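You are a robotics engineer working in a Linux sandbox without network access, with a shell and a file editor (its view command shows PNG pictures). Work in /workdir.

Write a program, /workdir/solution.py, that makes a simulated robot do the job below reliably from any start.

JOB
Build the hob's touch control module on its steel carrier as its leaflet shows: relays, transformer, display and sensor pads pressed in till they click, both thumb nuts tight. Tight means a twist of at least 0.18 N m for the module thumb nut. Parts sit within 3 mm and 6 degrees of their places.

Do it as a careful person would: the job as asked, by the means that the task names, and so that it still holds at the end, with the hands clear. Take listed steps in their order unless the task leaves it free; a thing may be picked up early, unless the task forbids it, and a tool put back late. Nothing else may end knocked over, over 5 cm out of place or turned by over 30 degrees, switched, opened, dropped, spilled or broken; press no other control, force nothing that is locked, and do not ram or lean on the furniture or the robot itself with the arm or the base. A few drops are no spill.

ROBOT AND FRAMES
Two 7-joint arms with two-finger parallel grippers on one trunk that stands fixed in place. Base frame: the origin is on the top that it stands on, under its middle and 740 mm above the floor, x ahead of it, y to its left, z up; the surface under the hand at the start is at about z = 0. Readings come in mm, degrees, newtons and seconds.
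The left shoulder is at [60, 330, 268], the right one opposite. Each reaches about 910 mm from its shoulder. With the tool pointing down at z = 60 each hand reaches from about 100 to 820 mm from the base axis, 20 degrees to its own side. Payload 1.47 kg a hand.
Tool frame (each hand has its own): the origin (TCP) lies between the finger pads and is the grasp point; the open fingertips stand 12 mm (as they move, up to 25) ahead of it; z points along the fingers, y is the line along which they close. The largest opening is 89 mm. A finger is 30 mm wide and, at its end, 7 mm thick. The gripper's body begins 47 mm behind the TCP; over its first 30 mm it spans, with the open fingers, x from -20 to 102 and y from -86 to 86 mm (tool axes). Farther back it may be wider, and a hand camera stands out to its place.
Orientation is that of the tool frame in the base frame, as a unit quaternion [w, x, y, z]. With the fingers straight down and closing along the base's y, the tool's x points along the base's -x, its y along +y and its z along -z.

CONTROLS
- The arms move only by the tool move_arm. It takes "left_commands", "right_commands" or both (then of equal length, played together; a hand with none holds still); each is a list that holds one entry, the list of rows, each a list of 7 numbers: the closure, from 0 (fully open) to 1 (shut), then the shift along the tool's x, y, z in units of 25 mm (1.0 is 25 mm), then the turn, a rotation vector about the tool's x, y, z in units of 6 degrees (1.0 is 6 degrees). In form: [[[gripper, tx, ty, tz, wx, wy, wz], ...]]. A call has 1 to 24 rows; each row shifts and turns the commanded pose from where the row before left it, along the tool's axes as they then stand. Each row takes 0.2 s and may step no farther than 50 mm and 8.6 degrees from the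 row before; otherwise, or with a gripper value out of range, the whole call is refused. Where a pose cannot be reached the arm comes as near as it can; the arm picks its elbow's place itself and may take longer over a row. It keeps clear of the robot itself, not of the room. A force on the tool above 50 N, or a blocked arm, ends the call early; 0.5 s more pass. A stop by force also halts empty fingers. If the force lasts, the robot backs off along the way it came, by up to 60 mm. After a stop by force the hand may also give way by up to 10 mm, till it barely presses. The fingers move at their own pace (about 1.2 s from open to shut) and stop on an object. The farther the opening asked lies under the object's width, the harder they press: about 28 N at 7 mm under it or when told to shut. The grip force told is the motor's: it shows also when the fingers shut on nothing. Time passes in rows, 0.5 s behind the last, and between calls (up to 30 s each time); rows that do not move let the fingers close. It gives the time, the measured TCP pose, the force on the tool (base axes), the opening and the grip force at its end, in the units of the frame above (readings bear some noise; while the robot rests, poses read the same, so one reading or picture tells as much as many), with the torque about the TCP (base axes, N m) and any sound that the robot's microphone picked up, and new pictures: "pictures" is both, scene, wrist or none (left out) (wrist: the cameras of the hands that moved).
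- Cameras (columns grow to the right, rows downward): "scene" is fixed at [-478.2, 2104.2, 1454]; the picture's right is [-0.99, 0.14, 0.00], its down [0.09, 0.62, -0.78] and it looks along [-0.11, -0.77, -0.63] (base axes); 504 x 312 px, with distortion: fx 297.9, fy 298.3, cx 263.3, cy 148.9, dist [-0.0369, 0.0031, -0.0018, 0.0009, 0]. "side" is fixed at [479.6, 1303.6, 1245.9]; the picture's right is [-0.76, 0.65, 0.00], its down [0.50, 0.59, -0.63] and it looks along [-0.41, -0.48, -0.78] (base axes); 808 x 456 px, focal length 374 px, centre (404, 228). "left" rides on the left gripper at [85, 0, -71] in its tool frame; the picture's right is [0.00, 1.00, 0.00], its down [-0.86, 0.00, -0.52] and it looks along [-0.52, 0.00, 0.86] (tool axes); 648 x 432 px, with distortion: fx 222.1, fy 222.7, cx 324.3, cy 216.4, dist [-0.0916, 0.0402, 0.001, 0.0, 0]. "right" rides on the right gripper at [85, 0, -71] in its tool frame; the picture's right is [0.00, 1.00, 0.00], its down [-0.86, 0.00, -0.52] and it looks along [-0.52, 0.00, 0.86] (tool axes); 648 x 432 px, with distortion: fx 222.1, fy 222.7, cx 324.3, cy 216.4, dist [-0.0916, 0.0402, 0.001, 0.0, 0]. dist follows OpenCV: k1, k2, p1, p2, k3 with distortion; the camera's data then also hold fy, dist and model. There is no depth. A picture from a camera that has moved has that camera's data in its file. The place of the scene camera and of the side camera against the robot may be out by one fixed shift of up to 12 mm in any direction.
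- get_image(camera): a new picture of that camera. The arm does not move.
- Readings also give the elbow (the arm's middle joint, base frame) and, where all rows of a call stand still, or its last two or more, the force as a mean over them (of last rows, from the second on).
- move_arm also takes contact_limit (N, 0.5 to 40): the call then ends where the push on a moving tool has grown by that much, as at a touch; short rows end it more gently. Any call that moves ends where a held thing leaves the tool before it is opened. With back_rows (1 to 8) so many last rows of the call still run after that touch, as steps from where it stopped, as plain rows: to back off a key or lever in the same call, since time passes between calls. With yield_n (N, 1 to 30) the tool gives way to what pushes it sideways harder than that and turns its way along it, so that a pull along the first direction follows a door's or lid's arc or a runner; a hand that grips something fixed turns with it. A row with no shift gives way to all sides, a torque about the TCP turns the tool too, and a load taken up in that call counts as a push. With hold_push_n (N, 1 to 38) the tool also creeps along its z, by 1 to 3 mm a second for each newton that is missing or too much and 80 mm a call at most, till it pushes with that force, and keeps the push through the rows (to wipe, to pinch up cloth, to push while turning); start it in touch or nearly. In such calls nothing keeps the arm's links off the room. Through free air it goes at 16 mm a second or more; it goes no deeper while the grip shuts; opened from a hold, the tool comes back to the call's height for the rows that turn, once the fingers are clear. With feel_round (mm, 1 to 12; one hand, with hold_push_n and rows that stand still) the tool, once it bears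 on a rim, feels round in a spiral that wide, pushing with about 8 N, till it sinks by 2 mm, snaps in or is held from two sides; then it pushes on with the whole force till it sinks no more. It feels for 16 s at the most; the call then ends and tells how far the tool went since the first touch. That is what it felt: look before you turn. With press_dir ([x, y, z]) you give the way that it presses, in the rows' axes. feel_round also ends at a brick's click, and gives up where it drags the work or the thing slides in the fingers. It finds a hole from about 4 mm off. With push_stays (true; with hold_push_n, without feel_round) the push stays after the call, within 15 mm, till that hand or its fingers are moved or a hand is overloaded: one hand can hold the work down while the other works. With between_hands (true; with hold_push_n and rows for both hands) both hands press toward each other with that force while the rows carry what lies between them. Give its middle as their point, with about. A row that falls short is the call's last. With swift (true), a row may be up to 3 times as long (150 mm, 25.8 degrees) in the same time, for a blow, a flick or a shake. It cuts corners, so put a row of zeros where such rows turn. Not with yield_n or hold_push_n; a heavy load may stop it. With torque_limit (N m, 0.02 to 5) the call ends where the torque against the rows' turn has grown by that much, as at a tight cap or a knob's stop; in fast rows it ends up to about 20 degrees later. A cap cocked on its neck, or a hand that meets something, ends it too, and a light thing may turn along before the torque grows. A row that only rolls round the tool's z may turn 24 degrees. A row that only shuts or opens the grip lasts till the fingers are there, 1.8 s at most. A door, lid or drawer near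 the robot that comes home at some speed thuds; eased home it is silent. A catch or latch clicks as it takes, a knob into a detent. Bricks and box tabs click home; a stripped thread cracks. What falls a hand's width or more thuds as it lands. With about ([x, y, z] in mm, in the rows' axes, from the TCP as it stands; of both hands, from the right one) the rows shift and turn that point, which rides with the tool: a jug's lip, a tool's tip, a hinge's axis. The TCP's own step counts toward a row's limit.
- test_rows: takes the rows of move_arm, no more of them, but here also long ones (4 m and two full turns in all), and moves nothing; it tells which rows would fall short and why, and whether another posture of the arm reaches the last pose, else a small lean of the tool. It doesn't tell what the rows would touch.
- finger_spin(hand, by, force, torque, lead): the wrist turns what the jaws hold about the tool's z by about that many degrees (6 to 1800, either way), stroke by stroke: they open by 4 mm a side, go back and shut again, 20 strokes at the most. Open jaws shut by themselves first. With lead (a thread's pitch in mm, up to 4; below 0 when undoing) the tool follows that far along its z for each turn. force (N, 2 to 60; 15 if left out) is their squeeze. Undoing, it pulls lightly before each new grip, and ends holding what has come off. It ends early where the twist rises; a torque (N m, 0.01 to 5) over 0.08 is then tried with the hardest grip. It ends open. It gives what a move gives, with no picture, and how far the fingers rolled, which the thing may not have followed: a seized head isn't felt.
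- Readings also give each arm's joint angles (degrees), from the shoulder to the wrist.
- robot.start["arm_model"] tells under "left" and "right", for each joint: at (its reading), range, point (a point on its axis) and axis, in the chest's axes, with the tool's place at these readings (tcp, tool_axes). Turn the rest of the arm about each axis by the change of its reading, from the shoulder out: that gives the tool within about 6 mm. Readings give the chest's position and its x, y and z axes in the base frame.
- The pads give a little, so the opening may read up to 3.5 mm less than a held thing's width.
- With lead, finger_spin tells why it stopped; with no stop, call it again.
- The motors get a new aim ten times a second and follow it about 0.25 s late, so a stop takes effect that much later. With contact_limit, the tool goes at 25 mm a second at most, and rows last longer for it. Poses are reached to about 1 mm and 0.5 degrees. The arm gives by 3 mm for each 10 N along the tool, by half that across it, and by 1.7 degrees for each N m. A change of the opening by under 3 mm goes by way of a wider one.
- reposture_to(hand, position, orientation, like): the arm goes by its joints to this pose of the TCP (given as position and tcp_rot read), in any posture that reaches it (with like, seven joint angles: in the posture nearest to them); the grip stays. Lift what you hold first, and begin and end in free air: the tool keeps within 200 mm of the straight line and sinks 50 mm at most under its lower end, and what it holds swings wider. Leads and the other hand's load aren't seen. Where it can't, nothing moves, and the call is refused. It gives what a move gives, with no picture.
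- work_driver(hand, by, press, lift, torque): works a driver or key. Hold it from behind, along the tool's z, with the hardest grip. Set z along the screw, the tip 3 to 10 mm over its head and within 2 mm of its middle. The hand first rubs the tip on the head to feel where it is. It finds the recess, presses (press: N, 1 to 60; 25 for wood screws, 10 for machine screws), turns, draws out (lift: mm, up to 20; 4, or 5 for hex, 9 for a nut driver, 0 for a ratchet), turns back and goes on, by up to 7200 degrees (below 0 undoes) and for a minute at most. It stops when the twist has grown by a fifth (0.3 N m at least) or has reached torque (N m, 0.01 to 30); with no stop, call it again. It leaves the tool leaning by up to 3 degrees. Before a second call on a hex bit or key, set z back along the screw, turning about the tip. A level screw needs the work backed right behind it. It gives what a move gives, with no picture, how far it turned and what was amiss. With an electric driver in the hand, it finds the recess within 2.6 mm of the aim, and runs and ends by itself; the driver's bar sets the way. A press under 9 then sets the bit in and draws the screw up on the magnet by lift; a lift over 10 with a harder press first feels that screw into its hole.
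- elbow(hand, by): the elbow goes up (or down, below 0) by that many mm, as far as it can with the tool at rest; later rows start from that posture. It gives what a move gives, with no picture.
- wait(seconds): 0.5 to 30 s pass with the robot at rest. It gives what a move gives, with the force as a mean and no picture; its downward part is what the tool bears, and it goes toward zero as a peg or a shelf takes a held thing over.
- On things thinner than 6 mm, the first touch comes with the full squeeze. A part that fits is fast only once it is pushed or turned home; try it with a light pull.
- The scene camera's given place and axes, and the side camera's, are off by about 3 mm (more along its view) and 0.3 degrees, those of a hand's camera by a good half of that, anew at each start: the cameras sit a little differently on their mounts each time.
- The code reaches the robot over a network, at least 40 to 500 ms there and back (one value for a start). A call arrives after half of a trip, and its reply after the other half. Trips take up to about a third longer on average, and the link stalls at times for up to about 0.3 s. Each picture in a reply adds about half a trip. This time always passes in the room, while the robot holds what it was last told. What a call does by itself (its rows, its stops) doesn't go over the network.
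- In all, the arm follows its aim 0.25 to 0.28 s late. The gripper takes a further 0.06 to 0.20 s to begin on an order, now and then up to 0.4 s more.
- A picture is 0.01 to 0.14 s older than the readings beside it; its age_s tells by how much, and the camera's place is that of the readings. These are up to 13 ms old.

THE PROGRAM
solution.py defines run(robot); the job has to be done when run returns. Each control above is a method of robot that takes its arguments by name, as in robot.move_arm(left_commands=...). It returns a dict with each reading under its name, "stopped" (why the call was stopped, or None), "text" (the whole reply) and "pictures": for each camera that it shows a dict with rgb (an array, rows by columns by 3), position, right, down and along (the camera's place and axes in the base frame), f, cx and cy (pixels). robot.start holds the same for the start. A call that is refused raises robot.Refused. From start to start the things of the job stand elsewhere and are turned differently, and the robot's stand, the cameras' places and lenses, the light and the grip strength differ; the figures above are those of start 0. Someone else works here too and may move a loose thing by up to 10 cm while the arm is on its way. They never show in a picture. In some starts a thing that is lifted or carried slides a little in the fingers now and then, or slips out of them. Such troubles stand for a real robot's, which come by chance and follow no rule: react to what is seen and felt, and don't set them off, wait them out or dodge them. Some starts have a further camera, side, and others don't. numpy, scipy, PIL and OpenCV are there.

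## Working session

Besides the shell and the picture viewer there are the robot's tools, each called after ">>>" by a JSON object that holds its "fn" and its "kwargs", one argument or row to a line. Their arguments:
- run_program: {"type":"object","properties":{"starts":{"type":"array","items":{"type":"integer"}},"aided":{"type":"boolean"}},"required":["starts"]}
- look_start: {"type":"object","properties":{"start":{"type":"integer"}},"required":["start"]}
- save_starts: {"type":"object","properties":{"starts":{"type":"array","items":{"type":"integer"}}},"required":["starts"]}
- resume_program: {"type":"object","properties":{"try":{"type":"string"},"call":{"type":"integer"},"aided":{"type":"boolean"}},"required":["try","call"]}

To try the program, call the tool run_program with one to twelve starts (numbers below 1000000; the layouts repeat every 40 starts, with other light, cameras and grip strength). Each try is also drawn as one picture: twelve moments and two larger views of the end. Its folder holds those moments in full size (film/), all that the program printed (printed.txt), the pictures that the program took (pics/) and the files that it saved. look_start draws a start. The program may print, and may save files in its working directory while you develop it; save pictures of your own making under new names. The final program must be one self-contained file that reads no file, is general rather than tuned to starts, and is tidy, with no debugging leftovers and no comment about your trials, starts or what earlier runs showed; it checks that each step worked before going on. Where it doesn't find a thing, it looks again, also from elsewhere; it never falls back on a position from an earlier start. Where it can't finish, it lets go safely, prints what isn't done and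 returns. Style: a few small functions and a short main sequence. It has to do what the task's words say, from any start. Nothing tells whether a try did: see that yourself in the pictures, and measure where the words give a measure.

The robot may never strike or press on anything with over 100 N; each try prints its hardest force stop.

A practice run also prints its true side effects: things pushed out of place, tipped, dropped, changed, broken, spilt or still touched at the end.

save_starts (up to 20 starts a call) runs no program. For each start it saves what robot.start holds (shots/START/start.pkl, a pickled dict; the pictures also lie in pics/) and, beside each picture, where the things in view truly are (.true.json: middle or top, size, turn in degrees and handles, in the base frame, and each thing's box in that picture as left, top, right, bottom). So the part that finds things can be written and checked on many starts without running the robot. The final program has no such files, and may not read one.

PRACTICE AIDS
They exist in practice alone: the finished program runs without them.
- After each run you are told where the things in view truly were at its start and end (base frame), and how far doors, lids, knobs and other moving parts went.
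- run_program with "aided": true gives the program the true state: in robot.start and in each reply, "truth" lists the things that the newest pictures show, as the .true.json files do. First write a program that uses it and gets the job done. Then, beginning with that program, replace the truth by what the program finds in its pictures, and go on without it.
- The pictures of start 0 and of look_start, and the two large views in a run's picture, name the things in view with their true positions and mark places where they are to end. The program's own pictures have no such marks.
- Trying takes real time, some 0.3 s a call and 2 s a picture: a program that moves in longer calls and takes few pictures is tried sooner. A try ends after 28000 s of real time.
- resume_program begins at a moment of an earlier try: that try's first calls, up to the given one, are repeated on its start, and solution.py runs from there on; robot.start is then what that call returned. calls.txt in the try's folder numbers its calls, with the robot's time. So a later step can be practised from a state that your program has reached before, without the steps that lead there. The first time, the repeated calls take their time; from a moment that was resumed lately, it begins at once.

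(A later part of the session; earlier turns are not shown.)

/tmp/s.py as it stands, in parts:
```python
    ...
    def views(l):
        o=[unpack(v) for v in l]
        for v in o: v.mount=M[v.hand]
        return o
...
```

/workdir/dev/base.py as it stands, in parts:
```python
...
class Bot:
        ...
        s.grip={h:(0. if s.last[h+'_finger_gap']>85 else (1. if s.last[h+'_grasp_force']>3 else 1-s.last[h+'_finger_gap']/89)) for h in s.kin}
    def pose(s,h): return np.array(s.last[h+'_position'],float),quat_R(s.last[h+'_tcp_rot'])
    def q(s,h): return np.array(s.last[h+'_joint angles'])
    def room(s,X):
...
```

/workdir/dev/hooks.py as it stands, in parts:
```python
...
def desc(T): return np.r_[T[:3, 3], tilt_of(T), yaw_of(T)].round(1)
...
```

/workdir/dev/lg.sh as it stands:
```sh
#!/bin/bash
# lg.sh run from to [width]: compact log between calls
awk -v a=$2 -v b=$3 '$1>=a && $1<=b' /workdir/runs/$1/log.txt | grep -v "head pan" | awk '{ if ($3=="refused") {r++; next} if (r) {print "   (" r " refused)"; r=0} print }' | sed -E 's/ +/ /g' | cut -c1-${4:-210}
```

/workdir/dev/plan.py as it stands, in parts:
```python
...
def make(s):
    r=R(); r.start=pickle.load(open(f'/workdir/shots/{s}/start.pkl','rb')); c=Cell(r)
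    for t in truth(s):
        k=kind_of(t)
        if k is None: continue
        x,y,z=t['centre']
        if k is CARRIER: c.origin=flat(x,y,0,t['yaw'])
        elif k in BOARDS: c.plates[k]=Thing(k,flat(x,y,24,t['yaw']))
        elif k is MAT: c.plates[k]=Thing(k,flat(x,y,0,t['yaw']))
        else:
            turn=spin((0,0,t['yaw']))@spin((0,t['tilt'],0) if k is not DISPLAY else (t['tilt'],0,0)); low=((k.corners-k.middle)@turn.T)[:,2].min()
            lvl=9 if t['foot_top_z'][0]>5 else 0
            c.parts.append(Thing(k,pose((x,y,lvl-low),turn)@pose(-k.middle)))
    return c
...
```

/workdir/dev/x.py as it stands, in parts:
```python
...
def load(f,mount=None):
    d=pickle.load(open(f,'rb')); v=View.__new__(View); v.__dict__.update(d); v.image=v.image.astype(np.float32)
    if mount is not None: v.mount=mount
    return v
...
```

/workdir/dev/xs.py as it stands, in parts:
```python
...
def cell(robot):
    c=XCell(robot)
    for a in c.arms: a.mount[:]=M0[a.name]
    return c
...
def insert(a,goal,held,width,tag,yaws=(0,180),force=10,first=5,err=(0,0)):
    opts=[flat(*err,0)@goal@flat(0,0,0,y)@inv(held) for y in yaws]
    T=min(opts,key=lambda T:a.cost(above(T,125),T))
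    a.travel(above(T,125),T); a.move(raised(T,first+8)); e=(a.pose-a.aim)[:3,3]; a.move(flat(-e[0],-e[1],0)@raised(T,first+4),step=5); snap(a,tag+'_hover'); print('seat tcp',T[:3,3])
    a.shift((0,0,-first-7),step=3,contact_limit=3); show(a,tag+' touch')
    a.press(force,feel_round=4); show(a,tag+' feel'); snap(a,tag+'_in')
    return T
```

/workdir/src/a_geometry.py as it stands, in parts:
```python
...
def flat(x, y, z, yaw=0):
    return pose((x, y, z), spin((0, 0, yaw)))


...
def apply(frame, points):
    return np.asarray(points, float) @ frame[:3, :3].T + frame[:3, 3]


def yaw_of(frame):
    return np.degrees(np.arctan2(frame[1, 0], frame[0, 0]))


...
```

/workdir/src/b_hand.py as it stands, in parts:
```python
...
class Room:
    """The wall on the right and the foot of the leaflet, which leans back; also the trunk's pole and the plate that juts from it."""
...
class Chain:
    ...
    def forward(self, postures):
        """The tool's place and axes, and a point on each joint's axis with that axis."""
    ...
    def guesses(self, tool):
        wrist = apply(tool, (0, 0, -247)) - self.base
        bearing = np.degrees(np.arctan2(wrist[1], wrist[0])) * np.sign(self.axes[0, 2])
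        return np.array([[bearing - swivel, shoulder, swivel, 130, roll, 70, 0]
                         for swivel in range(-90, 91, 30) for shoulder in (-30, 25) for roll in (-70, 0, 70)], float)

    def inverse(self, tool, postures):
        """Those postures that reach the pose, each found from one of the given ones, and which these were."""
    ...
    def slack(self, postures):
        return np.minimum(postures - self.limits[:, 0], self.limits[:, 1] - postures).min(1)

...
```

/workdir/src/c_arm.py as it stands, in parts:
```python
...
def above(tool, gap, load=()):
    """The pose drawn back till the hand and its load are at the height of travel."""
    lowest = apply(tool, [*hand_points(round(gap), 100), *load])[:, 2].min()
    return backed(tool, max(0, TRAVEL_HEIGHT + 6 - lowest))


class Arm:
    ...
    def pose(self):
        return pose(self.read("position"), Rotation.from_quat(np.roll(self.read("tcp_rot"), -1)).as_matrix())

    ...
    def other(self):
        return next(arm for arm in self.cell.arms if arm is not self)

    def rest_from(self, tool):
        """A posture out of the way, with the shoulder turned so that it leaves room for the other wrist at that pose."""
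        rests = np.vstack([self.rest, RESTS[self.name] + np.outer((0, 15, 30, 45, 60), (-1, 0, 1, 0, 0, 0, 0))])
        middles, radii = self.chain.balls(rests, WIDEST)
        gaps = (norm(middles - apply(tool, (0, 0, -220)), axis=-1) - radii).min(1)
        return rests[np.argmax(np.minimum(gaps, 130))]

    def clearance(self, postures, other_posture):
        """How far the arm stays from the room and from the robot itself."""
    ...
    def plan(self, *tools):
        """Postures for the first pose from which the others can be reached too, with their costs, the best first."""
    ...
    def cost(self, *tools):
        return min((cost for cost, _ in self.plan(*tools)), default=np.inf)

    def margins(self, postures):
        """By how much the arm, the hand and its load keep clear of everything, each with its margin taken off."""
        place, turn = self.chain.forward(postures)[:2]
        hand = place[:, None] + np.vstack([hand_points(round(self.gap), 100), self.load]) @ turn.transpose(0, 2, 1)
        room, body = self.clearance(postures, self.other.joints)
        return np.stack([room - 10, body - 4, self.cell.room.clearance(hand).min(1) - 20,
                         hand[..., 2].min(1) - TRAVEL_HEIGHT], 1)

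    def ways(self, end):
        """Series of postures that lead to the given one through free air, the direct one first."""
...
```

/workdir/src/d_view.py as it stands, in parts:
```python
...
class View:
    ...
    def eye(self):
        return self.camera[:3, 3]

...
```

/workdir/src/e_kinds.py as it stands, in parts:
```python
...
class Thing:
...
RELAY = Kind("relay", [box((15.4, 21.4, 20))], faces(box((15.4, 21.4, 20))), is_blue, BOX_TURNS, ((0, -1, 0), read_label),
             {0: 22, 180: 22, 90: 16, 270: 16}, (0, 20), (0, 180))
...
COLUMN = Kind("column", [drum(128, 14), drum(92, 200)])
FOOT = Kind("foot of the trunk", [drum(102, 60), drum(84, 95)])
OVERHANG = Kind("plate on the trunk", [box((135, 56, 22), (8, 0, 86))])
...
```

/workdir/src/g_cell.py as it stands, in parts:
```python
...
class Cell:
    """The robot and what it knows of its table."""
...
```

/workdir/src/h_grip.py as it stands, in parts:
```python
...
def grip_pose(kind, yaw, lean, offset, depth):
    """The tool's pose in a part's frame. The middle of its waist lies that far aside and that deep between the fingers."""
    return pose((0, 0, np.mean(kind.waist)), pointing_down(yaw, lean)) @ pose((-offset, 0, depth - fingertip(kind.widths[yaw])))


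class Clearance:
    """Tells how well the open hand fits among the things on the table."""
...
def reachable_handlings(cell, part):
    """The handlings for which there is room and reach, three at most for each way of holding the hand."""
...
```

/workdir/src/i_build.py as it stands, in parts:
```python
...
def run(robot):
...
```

```bash
cd /workdir; cat dev/x.py | head -60; cat dev/seats.py; cat dev/why.py; dev/lg.sh 043_start29 95 300 200 | grep -v "marks\|< sharpen\|fit " | head -70
```

```text
"""experiment support on top of the real core"""
import sys,pickle,glob,os,time
for _f in sorted(glob.glob('/workdir/src/[a-z]_*.py')):
    exec(compile(open(_f).read(),_f,'exec'),globals())
np.set_printoptions(precision=2,suppress=True,linewidth=160)
def desc(T): return np.r_[T[:3,3],Rotation.from_matrix(T[:3,:3]).as_euler('xyz',degrees=True)]
class XCell:
    def __init__(s,robot,wall=-490,front=528):
        s.robot=robot; s.reply=robot.start; s.room=Room(wall,front)
        if 'arm_model' not in robot.start:
            st=pickle.load(open('/workdir/shots/0/start.pkl','rb')); robot.start['arm_model']=st['arm_model']; robot.start['chest position']=st['chest position']
        s.arms=[Arm(s,'left'),Arm(s,'right')]; s.left,s.right=s.arms
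        for a in s.arms: a.grip=0. if a.gap>85 else (1. if a.read('grasp_force')>3 else 1-a.gap/89)
def show(a,tag=''):
    r=a.cell.reply; h=a.name
    known=('t:','left_','right_','chest','left joints','right joints')
    print(tag,r['t'],np.array(r[h+'_position']),'F',r[h+'_wrist_force'],'T',r[h+'_torque'],'gap',r[h+'_finger_gap'],r[h+'_grasp_force'],[l[:150] for l in r['text'].split('\n') if not l.startswith(known)])
def snap(a,name):
    v=a.look(); a.cell.truth=a.cell.reply.get('truth'); save(v,name,a.cell.truth); return v
def save(v,name,truth=None):
    d=dict(v.__dict__); d['image']=v.image.astype(np.uint8); d['truth']=truth; pickle.dump(d,open(f'{name}.pk','wb'))
def load(f,mount=None):
    d=pickle.load(open(f,'rb')); v=View.__new__(View); v.__dict__.update(d); v.image=v.image.astype(np.float32)
    if mount is not None: v.mount=mount
    return v
def tr(c,n): print('   truth',[(t['centre'],t['yaw'],t['tilt'],t['foot_top_z']) for t in c.truth if n in t['name']])
def picture(v,centre=None,half=60,s=4,gain=1.,outl=()):
    im=np.clip(255*(v.image[...,::-1]/255)**(1/gain),0,255).astype(np.uint8)
    im=cv2.resize(im,None,fx=s,fy=s,interpolation=cv2.INTER_CUBIC)
    for T,sol,col in outl:
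        for u in v.project(apply(T,v.outline(T,sol)[0])): cv2.circle(im,tuple(np.round((u+.5)*s-.5).astype(int)),1,col,-1)
    if centre is None: return im
    u=v.project(np.array(centre,float)) if len(centre)==3 else np.array(centre)
    return cv2.getRectSubPix(im,(int(2*half*s),int(2*half*s)),tuple(float(x) for x in (u+.5)*s))
def grid(ims,cols,out='/workdir/pics/a.png'):
    ims=list(ims)
    while len(ims)%cols: ims.append(ims[0]*0)
    cv2.imwrite(out,np.vstack([np.hstack(ims[i:i+cols]) for i in range(0,len(ims),cols)]))
def scatter(x,y,col,xr,yr,title='',size=450,tick=20):
    im=np.full((size,size,3),255,np.uint8); f=lambda a,b:(int((a-xr[0])/(xr[1]-xr[0])*size),int((yr[1]-b)/(yr[1]-yr[0])*size))
    for a in range(int(xr[0])//tick*tick,int(xr[1]),tick): cv2.line(im,f(a,yr[0]),f(a,yr[1]),(220,)*3); cv2.putText(im,str(a),(f(a,0)[0],size-3),0,.35,(0,0,0))
    for b in range(int(yr[0])//tick*tick,int(yr[1]),tick): cv2.line(im,f(xr[0],b),f(xr[1],b),(220,)*3); cv2.putText(im,str(b),(2,f(0,b)[1]),0,.35,(0,0,0))
    for a,b,c in zip(x,y,col): cv2.circle(im,f(np.clip(a,*xr),np.clip(b,*yr)),3,tuple(int(v) for v in c),-1)
    cv2.putText(im,title,(40,15),0,.5,(0,0,0)); return im
"""offline: which arm can serve each seat (best cost), for the given layouts"""
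import sys; args=sys.argv[1:]; sys.argv=sys.argv[:1]; sys.path.insert(0,'/workdir/dev')
from plan import *
f=lambda k:'#' if k==np.inf else str(int(np.clip(k,0,9)))
for s in map(int,args):
    c=make(s); c.parts=[]; c.plates={}; out=[]; bad=[]
    for k,x_,z in STEPS:
        seat=flat(x_,0,z); r=''
        for a in c.arms:
            best=np.inf
            for hold in k.holds[:2]:
                for yaw,w in list(k.widths.items())[:1 if k.is_round else 4]:
                    c.reply[a.name+'_finger_gap']=w+OPENING; cl=Clearance(c,None); g=grip_pose(k,yaw,0,*hold)
                    for turn in list(k.turns)[::1+(k is NUT)]:
                        T=c.origin@seat@flat(0,0,0,turn)@g
                        if best>4 and cl.cost(T,w)<np.inf: best=min(best,a.cost(above(T,w,apply(inv(g),k.corners)),T))
            r+=f(best)
        out.append(r)
        if r=='##': bad.append((k.name,(c.origin@seat)[:2,3].round().tolist()))
        c.fitted.append((k,seat))
    print(f'{s:2d}',c.origin[:2,3].round(),round(yaw_of(c.origin)),*out,*bad,flush=True)
import sys; sys.argv=sys.argv[:1]; sys.path.insert(0,'/workdir/dev')
from plan import *
def why(s,k,x_,z,ai,upto):
    c=make(s); c.parts=[]; c.plates={}; c.fitted+=[(kk,flat(xx,0,zz)) for kk,xx,zz in STEPS[:upto]]; a=c.arms[ai]; seat=flat(x_,0,z); best=[]
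    for yaw,w in list(k.widths.items())[:1 if k.is_round else 4]:
        c.reply[a.name+'_finger_gap']=w+OPENING; cl=Clearance(c,None); g=grip_pose(k,yaw,0,*k.holds[0])
        for turn in k.turns:
            T=c.origin@seat@flat(0,0,0,turn)@g
            if cl.cost(T,w)==np.inf: continue
            P,good=a.chain.inverse(T,a.chain.guesses(T)); P=(P[good]+180)%360-180; P=P[a.chain.slack(P)>4]
            if not len(P): continue
            rest=a.other.rest_from(T); room,body=a.clearance(P,rest); i=np.argmax(np.minimum(room,body))
            m,r=a.chain.balls(P[i:i+1],a.gap); o=a.other.chain.balls(rest[None],WIDEST)[0][0]; m=m[0]
            G=norm(m[12:,None]-o,axis=-1)-r[12:,None]-r; ii=np.unravel_index(G.argmin(),G.shape)
            R=(c.room.clearance(m)-r)[6:]
            best.append((min(room[i],body[i]),f"yaw {yaw_of(T):.0f} room {room[i]:.0f} (ball {R.argmin()+6}) body {body[i]:.0f} (mine {ii[0]+12} theirs {ii[1]} {G.min()-26:.0f}) rest {rest[0]:.0f} P {P[i].round()}"))
    print(s,k.name,(c.origin@seat)[:2,3].round(),a.name,len(best))
    for b in sorted(best)[::-1][:2]: print('    ',b[1])
if __name__=='__main__':
    why(4,TRANSFORMER,60,27,0,5); why(4,SPACER,104,27,0,7); why(4,NUT,104,60,0,10); why(4,PAD,70,60,0,14); why(9,PAD,70,60,1,14)
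    why(29,RELAY,-75,27,1,1); why(29,RELAY,-45,27,1,2); why(29,SPACER,-104,27,1,6); why(29,PAD,-70,60,1,12); why(31,PAD,70,60,1,14); why(31,PAD,70,60,0,14); why(32,SPACER,-104,27,1,6); why(32,SPACER,-104,27,0,6)
 95 230.8 < find_board power board [305.7 492.2 27.5] tilt 0 yaw -100.9 | TRUE brown power board [306.0, 492.0, 28.0] tilt 0 yaw -101.0 off 0.4 cpu 5.1
 95 230.8 < take_for_seat None cpu 0.7
 95 230.8 < take_for_seat None cpu 0.6
 95 230.8 < take_for_seat None cpu 0.0
 95 230.8 < take_for_seat None cpu 0.6
 95 230.8 < take_for_seat None cpu 0.0
 95 230.8 < take_for_seat None cpu 0.6
 95 230.8 > stand_in_the_open power board [305.7 492.2 27.5] tilt 0 yaw -100.9 | TRUE brown power board [306.0, 492.0, 28.0] tilt 0 yaw -101.0 off 0.4
 95 230.8 > take left power board [305.7 492.2 27.5] tilt 0 yaw -100.9 | TRUE brown power board [306.0, 492.0, 28.0] tilt 0 yaw -101.0 off 0.4 [ -0. 0. 19.6 180. 180. ] 56
 107 258.5 < take True cpu 0.5
 110 263.4 > set_down left [ 270. -73. 28.6 180. -150. ]
 112 270.2 . move_arm left {'contact_limit': 2} [270.6, -73.0, 31.2] F [-0.1, 0.6, 0.7] T [-0.03, -0.04, -0.01] gap 56.0 ["stopped in row 5 (left hand): the force on the tool changed by as much as was
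 116 275.8 let_go power board [270.2 -73.1 15.3] tilt 0 yaw 30.1 | TRUE brown power board [270.0, -73.0, 13.0] tilt 0 yaw 30.0 off 0.2
 116 275.8 < set_down power board [270.2 -73.1 15.3] tilt 0 yaw 30.1 | TRUE brown power board [270.0, -73.0, 13.0] tilt 0 yaw 30.0 off 0.2 cpu 0.1
 116 275.8 < stand_in_the_open power board [270.2 -73.1 15.3] tilt 0 yaw 30.1 | TRUE brown power board [270.0, -73.0, 13.0] tilt 0 yaw 30.0 off 0.2 cpu 5.4
 127 297.4 < find_board power board [270. -73. 13.] tilt 0 yaw 30.1 | TRUE brown power board [270.0, -73.0, 13.0] tilt 0 yaw 30.0 off 0.0 cpu 6.2
 127 297.4 < take_for_seat None cpu 0.0
 127 297.4 > take right power board [270. -73. 13.] tilt 0 yaw 30.1 | TRUE brown power board [270.0, -73.0, 13.0] tilt 0 yaw 30.0 off 0.0 [ 0. -0. 19.6 180. -0. ] 56
 145 335.0 < take True cpu 1.4
 145 335.0 < take_for_seat right cpu 2.0
 150 342.1 held power board [153.5 201.5 107.6] tilt 0 yaw 5.6 | TRUE brown power board [153.0, 202.0, 107.0] tilt 0 yaw 6.0 off 0.7 gap 56.2
 150 342.1 slid [-0.3 0. 0.2] shares [0.69, 0.64, 0.53]
 152 345.3 held power board [153.2 201. 84.6] tilt 0 yaw 5.7 | TRUE brown power board [153.0, 201.0, 84.0] tilt 0 yaw 6.0 off 0.2 gap 56.2
 152 345.3 slid [-0. 0. 0.1] shares [0.69, 0.68, 0.41]
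 153 346.9 < line_up ([154.5 201.6 46. 179.8 5.3], 50.00, 0) cpu 1.0
 153 346.9 > push_home right [154.5 201.6 46. 179.8 5.3] 50.00
 154 350.3 . move_arm right {'contact_limit': 3} [154.9, 201.7, 55.8] F [-0.8, -0.7, -1.0] T [-0.01, 0.02, -0.03] gap 56.2 ["stopped in row 13 (right hand): the force on the tool changed by as much as
 155 352.0 . move_arm right {'contact_limit': 5} [155.1, 201.7, 46.1] F [-0.1, -0.7, 0.9] T [-0.07, 0.11, -0.07] gap 56.2 ["stopped in row 4 (right hand): the force on the tool changed by as much as w
 155 352.0 < push_home True cpu 0.0
 159 357.2 let_go power board [154.1 201.5 27.6] tilt 1 yaw 5.6 | TRUE brown power board [154.0, 202.0, 28.0] tilt 0 yaw 6.0 off 0.5
 159 357.2 < install None cpu 27.5
 159 357.2 === DONE 1 power board real 923 cpu 95
 160 358.8 > install relay [-75. 0. 27. 0. 0.]
 160 358.8 > examine [ 472.6 -264.2 9.1]
 179 412.0 < examine relay [ 472.5 -264.4 8.5] tilt 90 yaw 164.8 | TRUE blue relay [473.0, -265.0, 8.0] tilt 90 yaw -159.0 off 0.8 cpu 20.0
 179 412.0 > stand_in_the_open relay [ 472.5 -264.4 8.5] tilt 90 yaw 164.8 | TRUE blue relay [473.0, -265.0, 8.0] tilt 90 yaw -159.0 off 0.8
 179 412.0 > take right relay [ 472.5 -264.4 8.5] tilt 90 yaw 164.8 | TRUE blue relay [473.0, -265.0, 8.0] tilt 90 yaw -159.0 off 0.8 [ 19.2 -0. 10. 90. -10. ] 22
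 194 446.8 < take True cpu 2.2
 197 456.5 > set_down right [ 390. 187. 26.9 180. -150. ]
 199 462.8 . move_arm right {'contact_limit': 2} [389.7, 187.5, 29.2] F [-0.4, -0.7, 1.2] T [0.03, -0.01, 0.01] gap 22.1 ["stopped in row 4 (right hand): the force on the tool changed by as much as wa
 203 468.2 let_go relay [389.8 187.8 10.3] tilt 90 yaw 31.9 | TRUE blue relay [391.0, 187.0, 8.0] tilt 90 yaw -157.0 off 1.5
 203 468.2 < set_down relay [389.8 187.8 10.3] tilt 90 yaw 31.9 | TRUE blue relay [391.0, 187.0, 8.0] tilt 90 yaw -157.0 off 1.5 cpu 0.1
 203 468.2 < stand_in_the_open relay [389.8 187.8 10.3] tilt 90 yaw 31.9 | TRUE blue relay [391.0, 187.0, 8.0] tilt 90 yaw -157.0 off 1.5 cpu 11.0
 203 468.2 > examine [389.8 187.8 10.3]
 221 510.7 < examine relay [390.9 187.4 8.3] tilt 90 yaw -178.8 | TRUE blue relay [391.0, 187.0, 8.0] tilt 90 yaw -157.0 off 0.4 cpu 12.6
 221 510.7 > stand_in_the_open relay [390.9 187.4 8.3] tilt 90 yaw -178.8 | TRUE blue relay [391.0, 187.0, 8.0] tilt 90 yaw -157.0 off 0.4
 221 510.7 > take left relay [390.9 187.4 8.3] tilt 90 yaw -178.8 | TRUE blue relay [391.0, 187.0, 8.0] tilt 90 yaw -157.0 off 0.4 [ 19.7 -0. 19.3 102. 180. ] 22
 234 538.9 < take True cpu 0.4
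 (1 refused)
 235 542.4 . reposture_to left {} [385.4, 80.4, 159.4] F [0.6, 0.5, -0.4] T [-0.03, -0.01, 0.0] gap 0.0 ['heard: thud', 'stopped (left hand): the held thing left the tool; the commanded pose is now th
 235 542.4 ! stand_in_the_open a part has slipped out of the left hand
 235 542.4 ! install a part has slipped out of the left hand
 236 543.7 > survey
 272 605.0 < find_plate power board [154.2 201.6 27.5] tilt 0 yaw 5.6 | TRUE brown power board [154.0, 202.0, 28.0] tilt 0 yaw 6.0 off 0.4 cpu 6.3
 272 605.0 < find_plate touch board [413.9 471.5 29. ] tilt 0 yaw -100.9 | TRUE green touch board [414.0, 471.0, 29.0] tilt 0 yaw -101.0 off 0.5 cpu 4.7
 272 605.0 < find_plate mat [ 334.3 -159.1 10.5] tilt 0 yaw -90.0 | TRUE kit board with a blue mat [334.0, -160.0, 11.0] tilt 0 yaw -90.0 off 0.9 cpu 4.6
 272 605.0 < survey Room(wall=np.float64(-483.0), front=np.float64(531.0)) [154.2 201.6 0. 0. 5.6] [[0.36, -0.44, 0.9, 0.08, -0.16, -0.05], [0.06, 1.83, -0.97, 0.08, 0.01, 0.01]] [('display', 370, -12
 272 605.0 > install relay [-75. 0. 27. 0. 0.]
 272 605.0 > examine [491.3 -64.9 11.4]
 286 665.6 < examine relay [490.6 -65.4 10.5] tilt 0 yaw -50.5 | TRUE blue relay [491.0, -66.0, 10.0] tilt 0 yaw -51.0 off 0.7 cpu 9.7
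 286 665.6 < take_for_seat None cpu 0.7
 286 665.6 > stand_in_the_open relay [490.6 -65.4 10.5] tilt 0 yaw -50.5 | TRUE blue relay [491.0, -66.0, 10.0] tilt 0 yaw -51.0 off 0.7
 286 665.6 > take right relay [490.6 -65.4 10.5] tilt 0 yaw -50.5 | TRUE blue relay [491.0, -66.0, 10.0] tilt 0 yaw -51.0 off 0.7 [ 0. -0. 29.3 180. -90. ] 16
```

```bash
cd /workdir; cat > dev/off.py <<'EOF'
"""offline cell from a run's state, with a kinematic stand-in for the robot"""
import sys; _args=sys.argv[1:]; sys.argv=sys.argv[:1]; sys.path.insert(0,'/workdir/dev')
from x import *
import x
KINDS={k.name:k for k in list(vars(x).values()) if isinstance(k,Kind)}
class R:
    class Refused(Exception): pass
def put(a,q,gap=None):
    p,t=(v[0] for v in a.chain.forward(np.array([q],float))[:2]); r=a.cell.reply
    r[a.name+'_joint angles']=list(q); r[a.name+'_position']=p; r[a.name+'_tcp_rot']=np.roll(Rotation.from_matrix(t).as_quat(),1); a.aim=a.pose
    if gap is not None: r[a.name+'_finger_gap']=gap
def from_run(run,n):
    s=int(run.split('start')[1])%40; d=pickle.load(open(f'/workdir/runs/{run}/state{n}.pk','rb'))
    r=R(); r.start=pickle.load(open(f'/workdir/shots/{s}/start.pkl','rb')); c=Cell(r); r.start.update(d['start']); c.arms=[Arm(c,n) for n in ('left','right')]
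    c.fixtures=[Thing(OVERHANG,pose()),Thing(FOOT,pose()),*(Thing(COLUMN,pose(a.chain.base)) for a in c.arms)]
    c.room=Room(*d['room']); c.origin=d['origin']; c.fitted=[(KINDS[k],s) for k,s in d['fitted']]
    c.plates={KINDS[k]:Thing(KINDS[k],p) for k,p in d['plates']}; c.parts=[Thing(KINDS[k],p) for k,p in d['parts']]
    for a in c.arms: put(a,a.rest,89)
    return c
EOF
cat > /tmp/t29.py <<'EOF'
import sys; sys.path.insert(0,'/workdir/dev')
from off import *
c=from_run('043_start29',1); seat=flat(-75,0,27); print((c.origin@seat)[:3,3], [a.chain.base for a in c.arms])
part=Thing(RELAY,flat(450,87,0,-15))
for gap in (89,33,27):
  for a in c.arms:
    c.reply[a.name+'_finger_gap']=gap
    for yaw,w in RELAY.widths.items():
        g=grip_pose(RELAY,yaw,0,0,4); cl=Clearance(c,None); out=[]
        for turn in (0,180):
            T=c.origin@seat@flat(0,0,0,turn)@g
            P,good=a.chain.inverse(T,a.chain.guesses(T)); P=(P[good]+180)%360-180; P=P[a.chain.slack(P)>4]
            if not len(P): out.append('noik'); continue
            room,body=a.clearance(P,a.other.rest_from(T))
            out.append((round(yaw_of(T)),cl.cost(T,w),round(np.minimum(room,body).max()),round(a.cost(above(T,w,apply(inv(g),RELAY.corners)),T),1)))
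        if yaw<180: print(gap,a.name,yaw,out)
EOF
python /tmp/t29.py
```

```text
[ 78.83 194.06  27.  ] [array([ 60.1, 329.9,   0. ]), array([  60.1, -330.1,    0. ])]
89 left 0 ['noik', 'noik']
89 left 90 ['noik', 'noik']
89 right 0 [(-174, np.int64(0), -11, inf), (6, np.int64(0), -11, inf)]
89 right 90 [(-84, inf, 11, np.float64(5.6)), (96, inf, -42, inf)]
33 left 0 ['noik', 'noik']
33 left 90 ['noik', 'noik']
33 right 0 [(-174, np.int64(0), 3, np.float64(4.7)), (6, np.int64(0), 3, np.float64(4.7))]
33 right 90 [(-84, inf, 11, np.float64(5.6)), (96, inf, -42, inf)]
27 left 0 ['noik', 'noik']
27 left 90 ['noik', 'noik']
27 right 0 [(-174, np.int64(0), 5, np.float64(4.5)), (6, np.int64(0), 5, np.float64(4.5))]
27 right 90 [(-84, inf, 11, np.float64(5.6)), (96, inf, -42, inf)]
```

```bash
cd /workdir; cat runs/043_start11/printed.txt | head; dev/lg.sh 043_start11 175 300 230 | grep -v "marks\|< sharpen\|find_plate" | tail -42; grep refused runs/043_start11/log.txt | tail -5 | cut -c1-260; ls runs/043_start11
```

```text
Trying again: the left arm found no way to its rest.
Trying again: no free place for the relay is in reach.
Trying again: the right arm found no way to its rest.
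Trying again: the right arm found no way to its rest.
Trying again: the right arm found no way to its rest.
Trying again: the right arm found no way to its rest.
Giving up: the relay could not be fitted. Not fitted: relay, relay, relay, relay, transformer, spacer, spacer, touch board, thumb nut, thumb nut, display, sensor pad, sensor pad, sensor pad
 182 409.5 < examine relay [ 38.4 -232. 10. ] tilt 0 yaw -138.1 | TRUE blue relay [38.0, -232.0, 10.0] tilt 0 yaw -137.0 off 0.4 cpu 38.4
 182 409.5 < take_for_seat None cpu 0.1
 182 409.5 > stand_in_the_open relay [ 38.4 -232. 10. ] tilt 0 yaw -138.1 | TRUE blue relay [38.0, -232.0, 10.0] tilt 0 yaw -137.0 off 0.4
 182 409.5 > take right relay [ 38.4 -232. 10. ] tilt 0 yaw -138.1 | TRUE blue relay [38.0, -232.0, 10.0] tilt 0 yaw -137.0 off 0.4 [ 0. -8.1 30.3 145. -90. ] 16
 183 421.3 ! take the left arm found no way to its rest
 183 421.3 ! stand_in_the_open the left arm found no way to its rest
 183 421.3 ! install the left arm found no way to its rest
 185 425.8 > survey
 223 484.5 < survey Room(wall=np.float64(-534.0), front=np.float64(477.0)) [ 96.2 152.4 -0. 0. 17.6] [[0.17, 1.48, 2.79, 0.09, 0.02, 0.02], [-0.42, 0.5, 2.25, -0.03, 0.07, 0.08]] [('display', 331, -113, 16), ('thumb nut', 402, 98,
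 223 484.5 > install relay [-75. 0. 27. 0. 0.]
 223 484.5 > examine [ 38.2 -231.6 10.8]
 250 584.7 < examine relay [ 38.4 -231.9 10.3] tilt 0 yaw -137.6 | TRUE blue relay [38.0, -232.0, 10.0] tilt 0 yaw -137.0 off 0.4 cpu 28.5
 250 584.7 < take_for_seat None cpu 0.0
 250 584.7 > stand_in_the_open relay [ 38.4 -231.9 10.3] tilt 0 yaw -137.6 | TRUE blue relay [38.0, -232.0, 10.0] tilt 0 yaw -137.0 off 0.4
 250 584.7 > take right relay [ 38.4 -231.9 10.3] tilt 0 yaw -137.6 | TRUE blue relay [38.0, -232.0, 10.0] tilt 0 yaw -137.0 off 0.4 [ -0. -8.1 30.3 145. -90. ] 16
 256 607.0 fit take views [256] [ 38.8 -232.2 0.3 0. -137.4] moved [0.43, -0.28, 0.0] 0.3 share 0.79
 263 615.3 fit take views [263] [ 38.9 -232.4 0.1 0.1 -137.1] moved [-0.2, 0.1, 0.0] 0.2 share 0.92
 265 618.2 < take True cpu 0.6
 265 618.2 ! stand_in_the_open no free place for the relay is in reach
 265 618.2 ! install no free place for the relay is in reach
 267 649.0 > set_down right [ 33. -225.7 30.4 144.7 132.7]
 269 655.3 . move_arm right {'contact_limit': 2} [33.5, -225.1, 30.4] F [0.3, 0.1, 1.2] T [-0.01, 0.0, 0.05] gap 16.0 ["stopped in row 5 (right hand): the force on the tool changed by as much as was asked; the commanded pose now l
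 273 659.8 let_go relay [ 39.1 -231.4 10.2] tilt 0 yaw -137.0 | TRUE blue relay [39.0, -231.0, 10.0] tilt 0 yaw -137.0 off 0.4
 273 659.8 < set_down relay [ 39.1 -231.4 10.2] tilt 0 yaw -137.0 | TRUE blue relay [39.0, -231.0, 10.0] tilt 0 yaw -137.0 off 0.4 cpu 0.1
 273 659.8 > survey
 274 663.8 > survey
 275 668.1 > survey
 276 672.3 > survey
 277 676.5 END real 2255 cpu 334
calls.txt
film
film.png
log.txt
pics
printed.txt
solution.py
state1.pk
views.pk
```

```bash
cd /workdir; cat runs/043_start7/printed.txt | head -3; dev/lg.sh 043_start7 60 135 200 | grep -v "marks\|< sharpen\|take_for" | head -20;  dev/lg.sh 042_start7 60 110 200 | grep -v "marks\|< sharpen\|take_for" | head -20
```

```text
Trying again: there is no way to grip the power board.
Trying again: there is no way to grip the power board.
Trying again: there is no way to grip the power board.
 61 118.1 fit align views [55, 58, 61] [175.5 130. 0. 0. -90.8] moved [0.0, 0.1, 0.0] -0.0 share 0.77
 61 118.1 < find_plate power board [208. 433. 27.5] tilt 0 yaw -79.5 | TRUE brown power board [208.0, 433.0, 28.0] tilt 0 yaw -80.0 off 0.0 cpu 5.6
 61 118.1 < find_plate touch board [316.2 453.2 29. ] tilt 0 yaw -79.4 | TRUE green touch board [316.0, 453.0, 29.0] tilt 0 yaw -80.0 off 0.3 cpu 6.0
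 61 118.1 < find_plate mat [ 234.1 -160.1 10.5] tilt 0 yaw -89.9 | no truth cpu 5.7
 61 118.1 < survey Room(wall=np.float64(-492.0), front=np.float64(426.0)) [175.5 130. 0. 0. -90.8] [[0.72, 0.68, -0.41, -0.07, 0.05, -0.07], [1.29, 0.14, 0.96, 0.03, 0.01, -0.03]] [('display', 338, -2
 61 118.1 > install power board [ 0. 0. 24. 0. 0.]
 74 172.5 fit align views [64, 71, 74] [175.4 130. 0. 0. -90.9] moved [-0.02, 0.01, 0.0] -0.0 share 0.72
 86 201.7 fit find_board views [80, 83, 86] [208. 433. 24. 0. -79.5] moved [0.08, -0.05, 0.0] -0.0 share 0.82
 86 201.7 < find_board power board [208. 433. 27.5] tilt 0 yaw -79.5 | TRUE brown power board [208.0, 433.0, 28.0] tilt 0 yaw -80.0 off 0.1 cpu 4.1
 86 201.7 > stand_in_the_open power board [208. 433. 27.5] tilt 0 yaw -79.5 | TRUE brown power board [208.0, 433.0, 28.0] tilt 0 yaw -80.0 off 0.1
 86 201.7 < stand_in_the_open None cpu 11.9
 86 201.7 ! install there is no way to grip the power board
 87 218.6 > survey
 121 276.2 < find_plate carrier [175.4 129.8 37. ] tilt 0 yaw -90.8 | TRUE module carrier [175.0, 130.0, 37.0] tilt 0 yaw -91.0 off 0.5 cpu 5.9
 121 276.2 < find_plate power board [207.9 433.1 27.5] tilt 0 yaw -79.5 | TRUE brown power board [208.0, 433.0, 28.0] tilt 0 yaw -80.0 off 0.1 cpu 5.0
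 121 276.2 < find_plate touch board [316.2 453.2 29. ] tilt 0 yaw -79.4 | TRUE green touch board [316.0, 453.0, 29.0] tilt 0 yaw -80.0 off 0.3 cpu 5.7
 121 276.2 < find_plate mat [ 234. -159.7 10.5] tilt 0 yaw -90.0 | no truth cpu 5.2
 121 276.2 < survey Room(wall=np.float64(-492.0), front=np.float64(426.0)) [175.4 129.8 0. 0. -90.8] [[0.72, 0.68, -0.41, -0.07, 0.05, -0.07], [1.29, 0.14, 0.96, 0.03, 0.01, -0.03]] [('display', 338, 
 121 276.2 > install power board [ 0. 0. 24. 0. 0.]
 130 321.2 fit align views [124, 127, 130] [175.4 129.7 0. 0. -90.8] moved [-0.07, -0.06, 0.0] 0.0 share 0.76
 61 108.5 fit align views [55, 58, 61] [175.6 130.1 0. 0. -91. ] moved [0.19, 0.2, 0.0] -0.1 share 0.77
 61 108.5 < find_plate power board [208.2 432.9 27.5] tilt 0 yaw -79.6 | TRUE brown power board [208.0, 433.0, 28.0] tilt 0 yaw -80.0 off 0.3 cpu 2.5
 61 108.5 < find_plate touch board [316.5 452.8 29. ] tilt 0 yaw -79.6 | TRUE green touch board [316.0, 453.0, 29.0] tilt 0 yaw -80.0 off 0.5 cpu 2.5
 61 108.5 < find_plate mat [ 233.7 -160.4 10.5] tilt 0 yaw -90.0 | no truth cpu 2.3
 61 108.5 < survey Room(wall=np.float64(-492.0), front=np.float64(426.0)) [175.6 130.1 0. 0. -91. ] [[1.09, 0.75, -0.45, -0.06, -0.05, 0.06], [1.13, -0.24, 0.83, -0.04, 0.06, 0.0]] [('display', 338, -
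 61 108.5 > install power board [ 0. 0. 24. 0. 0.]
 74 152.8 fit align views [64, 71, 74] [175.4 130. 0. 0. -90.9] moved [-0.17, -0.14, 0.0] 0.1 share 0.69
 86 183.7 fit find_board views [80, 83, 86] [208.1 433. 24. 0. -79.6] moved [-0.13, 0.15, 0.0] 0.0 share 0.82
 86 183.7 < find_board power board [208.1 433. 27.5] tilt 0 yaw -79.6 | TRUE brown power board [208.0, 433.0, 28.0] tilt 0 yaw -80.0 off 0.1 cpu 5.5
 86 183.7 > stand_in_the_open power board [208.1 433. 27.5] tilt 0 yaw -79.6 | TRUE brown power board [208.0, 433.0, 28.0] tilt 0 yaw -80.0 off 0.1
 86 183.7 > take left power board [208.1 433. 27.5] tilt 0 yaw -79.6 | TRUE brown power board [208.0, 433.0, 28.0] tilt 0 yaw -80.0 off 0.1 [-80. 0. 19.6 180. 180. ] 56
 91 202.3 fit take views [91] [208.3 432.8 24. 0. -79.7] moved [0.17, -0.21, 0.0] -0.1 share 0.78
 98 212.3 fit take views [98] [208.5 432.6 24.3 0.1 -80.2] moved [-0.55, -0.59, 0.0] -0.6 share 0.77
 100 215.5 < take True cpu 0.6
 102 218.8 > set_down left [226.6 154.6 34.6 180. 45. ]
 104 224.1 . move_arm left {'contact_limit': 2} [226.7, 154.6, 45.7] F [-0.5, 1.4, 1.0] T [0.07, 0.0, 0.0] gap 56.1 ["stopped in row 2 (left hand): the force on the tool changed by as much as was aske
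 108 229.2 let_go power board [169.1 97.4 27.2] tilt 0 yaw -135.3 | TRUE brown power board [169.0, 98.0, 27.0] tilt 0 yaw -135.0 off 0.6
 108 229.2 < set_down power board [169.1 97.4 27.2] tilt 0 yaw -135.3 | TRUE brown power board [169.0, 98.0, 27.0] tilt 0 yaw -135.0 off 0.6 cpu 0.1
 108 229.2 < stand_in_the_open power board [169.1 97.4 27.2] tilt 0 yaw -135.3 | TRUE brown power board [169.0, 98.0, 27.0] tilt 0 yaw -135.0 off 0.6 cpu 6.6
```

```bash
cd /workdir; cat > /tmp/t11.py <<'EOF'
import sys; sys.path.insert(0,'/workdir/dev')
from off import *
c=from_run('043_start11',1); L,Rr=c.arms
part=Thing(RELAY,flat(38.4,-231.9,0,-137.6)); g=pose((0,-8.1,30.3),np.eye(3))
for cost,arm,grip,width,rel in islice(reachable_handlings(c,part),3): print(cost,arm.name,desc(grip),width)
cost,arm,grip,width,rel=min(islice(reachable_handlings(c,part),8),key=lambda o:o[0])
T=part.pose@grip; put(L,L.rest_from(T)); print(L.joints)
c.reply['right_finger_gap']=16; Rr.held=Thing(RELAY,inv(grip)); A=above(T,16,Rr.load); print(desc(T),desc(A))
for cost,q in Rr.plan(A,T)[:4]:
    put(Rr,q); print(round(cost,1),q.round(),Rr.margins(q[None]).round(), 'rest',Rr.margins(Rr.rest[None]).round(), len(list(Rr.ways(Rr.rest))))
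    print(Rr.margins(np.linspace(q,Rr.rest,12)).round().T)
EOF
python /tmp/t11.py; python - <<'EOF'
import pickle
f=open('/workdir/runs/043_start11/views.pk','rb')
import numpy as np
np.set_printoptions(precision=1,suppress=True)
while 1:
    try: d=pickle.load(f)
    except EOFError: break
    if 160<d['id']<186 or d['id']>225: print(d['id'],d['hand'],d['tool'][:3,3],d['tool'][:3,2]*10,d['tool'][:3,0]*10)
EOF
```

```text
16.00312262360378 right [  0.   -12.59  29.66 180.   -45.    90.  ] 16
13.499645911132868 right [   0.     -8.12   30.32 -180.     35.    -90.  ] 16
23.35512264674164 right [  0.   -13.45  29.31 180.   -60.    90.  ] 16
[-80.  30.   0.  40.   0.  80.   0.]
[  32.92 -225.9    30.32  180.     35.    132.4 ] [  10.18 -201.    128.32  180.     35.    132.4 ]
3.7 [121. -28.   0. 161.  -6.  81.  -8.] [[15. 62.  8.  6.]] rest [[ 54. 254.  70. 591.]] 0
[[ 15. -50. -46.  10.  40.  48.  57.  67.  64.  60.  58.  54.]
 [ 62. 114. 156. 146. 129. 187. 273. 271. 269. 265. 260. 254.]
 [  8. -31. -45.  -5.  66. 146. 229. 176. 110.  68.  55.  70.]
 [  6.  41.  83. 128. 177. 229. 284. 341. 401. 464. 527. 591.]]
3.7 [122. -28.  -0. 161.  -6.  81.  -8.] [[15. 62.  8.  6.]] rest [[ 54. 254.  70. 591.]] 0
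[[ 15. -50. -46.  10.  40.  48.  57.  67.  64.  60.  58.  54.]
 [ 62. 113. 156. 145. 129. 187. 273. 271. 269. 265. 260. 254.]
 [  8. -31. -45.  -4.  66. 146. 230. 175. 109.  68.  55.  70.]
 [  6.  41.  82. 128. 177. 229. 283. 341. 401. 464. 527. 591.]]
3.7 [123. -28.  -1. 161.  -7.  81.  -8.] [[15. 62.  8.  6.]] rest [[ 54. 254.  70. 591.]] 0
[[ 15. -51. -46.  11.  41.  49.  57.  67.  64.  60.  58.  54.]
 [ 62. 113. 155. 145. 129. 187. 273. 271. 269. 265. 260. 254.]
 [  8. -31. -45.  -4.  67. 147. 230. 175. 109.  68.  55.  70.]
 [  6.  41.  82. 128. 177. 228. 283. 340. 400. 463. 527. 591.]]
3.7 [126. -28.  -5. 161.  -8.  82.  -6.] [[15. 62.  8.  6.]] rest [[ 54. 254.  70. 591.]] 0
[[ 15. -52. -44.  13.  42.  49.  58.  67.  64.  60.  57.  54.]
 [ 62. 109. 152. 144. 128. 187. 273. 271. 269. 265. 260. 254.]
 [  8. -33. -44.  -1.  69. 150. 233. 172. 107.  67.  54.  70.]
 [  6.  41.  81. 126. 174. 226. 281. 338. 399. 463. 526. 591.]]
169 right [ -38.9 -231.7  150.1] [ 1.7  0.  -9.9] [-9.9  0.  -1.7]
177 left [  77.3 -163.8  149.6] [-0.9 -1.5 -9.8] [ 4.9  8.5 -1.8]
181 left [  33.2 -219.5   54.7] [ 1.3 -3.2 -9.4] [-3.5  8.7 -3.4]
231 left [ 105.8 -193.4  149.9] [-1.5 -0.9 -9.8] [ 8.5  4.9 -1.7]
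240 left [  38.  -184.9   79.5] [ 0.  -3.4 -9.4] [-0.   9.4 -3.4]
250 right [ -38.8 -231.2  149.6] [ 1.8 -0.  -9.8] [-9.8 -0.  -1.8]
256 right [  25.  -217.5   64.6] [ 3.9 -4.2 -8.2] [-5.5  6.  -5.7]
263 right [  33.3 -226.1   30.3] [ 3.9 -4.3 -8.2] [-5.5  6.  -5.8]
273 right [  10.6 -201.2  126.9] [ 3.9 -4.2 -8.2] [-5.6  6.  -5.8]
```

```bash
cd /workdir; tail -45 runs/044_start10/solution.py; cat runs/044_start10/printed.txt | cut -c1-170 | head -60
```

```text
            clear_hands(cell)
            if attempt or RACK not in cell.plates:
                cell.survey()
            return install(cell, kind, seat)
        except (Trouble, cell.robot.Refused) as trouble:
            print(f"Trying again: {trouble}.")
    raise Lost(f"the {kind.name} could not be fitted")


def run(robot):
    cell = Cell(robot)
    try:
        for kind, x, z in STEPS:
            install_with_care(cell, kind, flat(x, 0, z))
    except Lost as reason:
        print(f"Giving up: {reason}. Not fitted:", ", ".join(kind.name for kind, _, _ in STEPS[len(cell.fitted) - 1:]))
    with suppress(Trouble, robot.Refused):
        clear_hands(cell)
        for arm in cell.arms:
            arm.park(arm.rest)

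import pickle
np.set_printoptions(precision=2, suppress=True, linewidth=200)
class C: pass
def xcell(robot,state):
    d=pickle.load(open(state,'rb')); robot.start.update(d['start'])
    c=C(); c.robot=robot; c.reply=robot.start; c.arms=[Arm(c,n) for n in ('left','right')]; c.room=Room(*d['room'])
    return c
def run(robot):
    c=xcell(robot,'/workdir/runs/043_start10/state8.pk'); L,R=c.arms; L.grip=1
    T=pose((213.2,151.3,73.8),pointing_down(0)); T[:3,:3]=spin((0,0,38.8-yaw_of(T)))@T[:3,:3]
    L.held=Thing(TOUCH_BOARD,inv(T)@flat(213.5,151.7,57,-141.1))
    print(L.pose[:3,3],yaw_of(L.pose),L.read('grasp_force'))
    def rel():
        B=inv(flat(213.5,151.7,57,-141.1))@L.pose@L.held.pose
        return np.r_[B[:3,3],yaw_of(B)]
    for dyaw in (0,.5,-.5,1,-1):
        for dx,dy in ((0,0),(0,1.2),(0,-1.2),(1.2,0),(-1.2,0)):
            G=T@pose((dx,dy,0),spin((0,0,dyaw)))
            L.move(raised(G,20),6); L.settle(raised(G,20))
            L.lower(8,1.5); a=rel(); out=''
            if a[2]>15: L.press(1.5); out=f"{rel()} F {L.pose[:3,:3].T@L.read('wrist_force')} T {L.pose[:3,:3].T@L.read('torque')}"
            print(dyaw,dx,dy,a,out)
            L.move(raised(L.aim,20-a[2]),6)
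    L.look(); print([(t['centre'],t['tilt'],t['yaw']) for t in c.reply['truth'] if 'touch' in t['name'] or 'carrier' in t['name']])
[213.  150.8  94.9] 38.89910155491657 27.0
0 0 0 [-0.03  0.05 14.8  -0.12] 
0 0 1.2 [-0.34  1.35 16.6  -0.37] [-0.34  1.35 16.6  -0.37] F [-0.79 -1.26 -2.4 ] T [ 0.04  0.02 -0.02]
0 0 -1.2 [ 0.32 -0.59 15.4  -0.37] [ 0.19 -0.48 14.8  -0.37] F [0.55 3.5  0.  ] T [-0.05 -0.    0.05]
0 1.2 0 [-1.2   0.31 17.    0.1 ] [-2.    0.61 17.1   0.1 ] F [ 0.03  0.93 -3.4 ] T [-0.    0.06  0.02]
0 -1.2 0 [ 1.8   0.38 11.7   0.1 ] 
0.5 0 0 [ 0.07 -0.5  15.7  -0.52] [-0.14 -0.08 12.6  -0.63] F [-0.48  0.13  0.2 ] T [ 0.   -0.   -0.05]
0.5 0 1.2 [ 0.04  0.5  12.1  -0.52] 
0.5 0 -1.2 [-0.12 -1.85 17.2  -0.63] [-0.07 -0.18 16.4  -0.52] F [-1.34  0.08 -1.6 ] T [-0.01  0.04 -0.01]
0.5 1.2 0 [-0.94  0.22 17.3  -0.52] [-0.88  0.74 17.1  -0.52] F [-0.79 -0.11 -2.3 ] T [-0.   -0.04 -0.06]
0.5 -1.2 0 [ 1.32  1.17 17.3  -0.52] [ 1.49  0.9  14.7  -0.52] F [-0.36 -0.67  0.  ] T [ 0.02 -0.04 -0.06]
-0.5 0 0 [-1.23  0.32 17.2   0.46] [-0.5   0.73 16.6   0.35] F [-0.4   1.75 -1.7 ] T [-0.01  0.    0.16]
-0.5 0 1.2 [ 0.21  0.9  16.4   0.35] [ 0.54  0.27 15.7   0.1 ] F [-0.26  1.59 -0.3 ] T [-0.04  0.04  0.24]
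-0.5 0 -1.2 [ 0.2  -0.52 16.2   0.46] [ 0.07 -0.81 16.3   0.46] F [-1.38  0.28 -1.91] T [-0.05  0.2  -0.  ]
-0.5 1.2 0 [-1.36  0.6  17.    0.46] [-0.34  0.42 16.6   0.35] F [-0.3   0.51 -2.3 ] T [-0.02 -0.    0.11]
-0.5 -1.2 0 [ 0.61  0.72 16.7   0.35] [-0.32  0.23 15.1  -0.01] F [-0.21  2.65  0.41] T [-0.02  0.06  0.27]
1 0 0 [ 0.38  0.57 16.4  -0.73] [ 0.3   0.63 14.9  -0.73] F [ 0.32 -0.89  1.  ] T [ 0.02  0.03 -0.04]
1 0 1.2 [-0.07  0.64 16.1  -0.63] [-0.17  0.21 14.4  -0.63] F [-0.42  0.69  0.  ] T [0. 0. 0.]
1 0 -1.2 [-1.03 -1.2  16.9  -1.1 ] [-0.86 -1.02 16.8  -1.24] F [-2.9   1.8  -2.21] T [-0.03  0.    0.03]
1 1.2 0 [-1.5   1.24 17.   -1.1 ] [-2.01  0.62 17.1  -1.1 ] F [-0.08 -0.06 -0.5 ] T [-0.01 -0.06  0.03]
1 -1.2 0 [ 1.17 -0.02 17.3  -1.1 ] [ 0.98 -0.15 15.6  -0.88] F [-0.75  1.45  0.01] T [-0.06 -0.1  -0.16]
-1 0 0 [ 0.51 -0.61 16.9   0.82] [-0.36 -0.32 16.6   0.82] F [ 0.32 -1.31 -2.8 ] T [0.05 0.04 0.38]
-1 0 1.2 [ 0.61  1.35 16.7   0.97] [ 0.55  1.71 16.5   0.93] F [ 0.51  0.94 -2.1 ] T [-0.02 -0.1   0.06]
-1 0 -1.2 [ 0.51 -1.28 16.7   1.08] [ 0.57 -1.2  16.6   0.97] F [-0.48 -0.67 -2.9 ] T [ 0.03  0.12 -0.  ]
-1 1.2 0 [-1.27  0.29 17.    1.19] [-0.36  0.46 16.7   1.19] F [ 0.46  0.38 -2.2 ] T [ 0.02  0.01 -0.  ]
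-1 -1.2 0 [ 1.51  0.51 17.1   1.19] [ 1.69  0.71 17.    1.19] F [ 0.68 -0.33 -3.4 ] T [-0.    0.06  0.  ]
[([214.0, 151.0, 37.0], 0, -142.0), ([213.0, 151.0, 81.0], 0, -140.0)]
```

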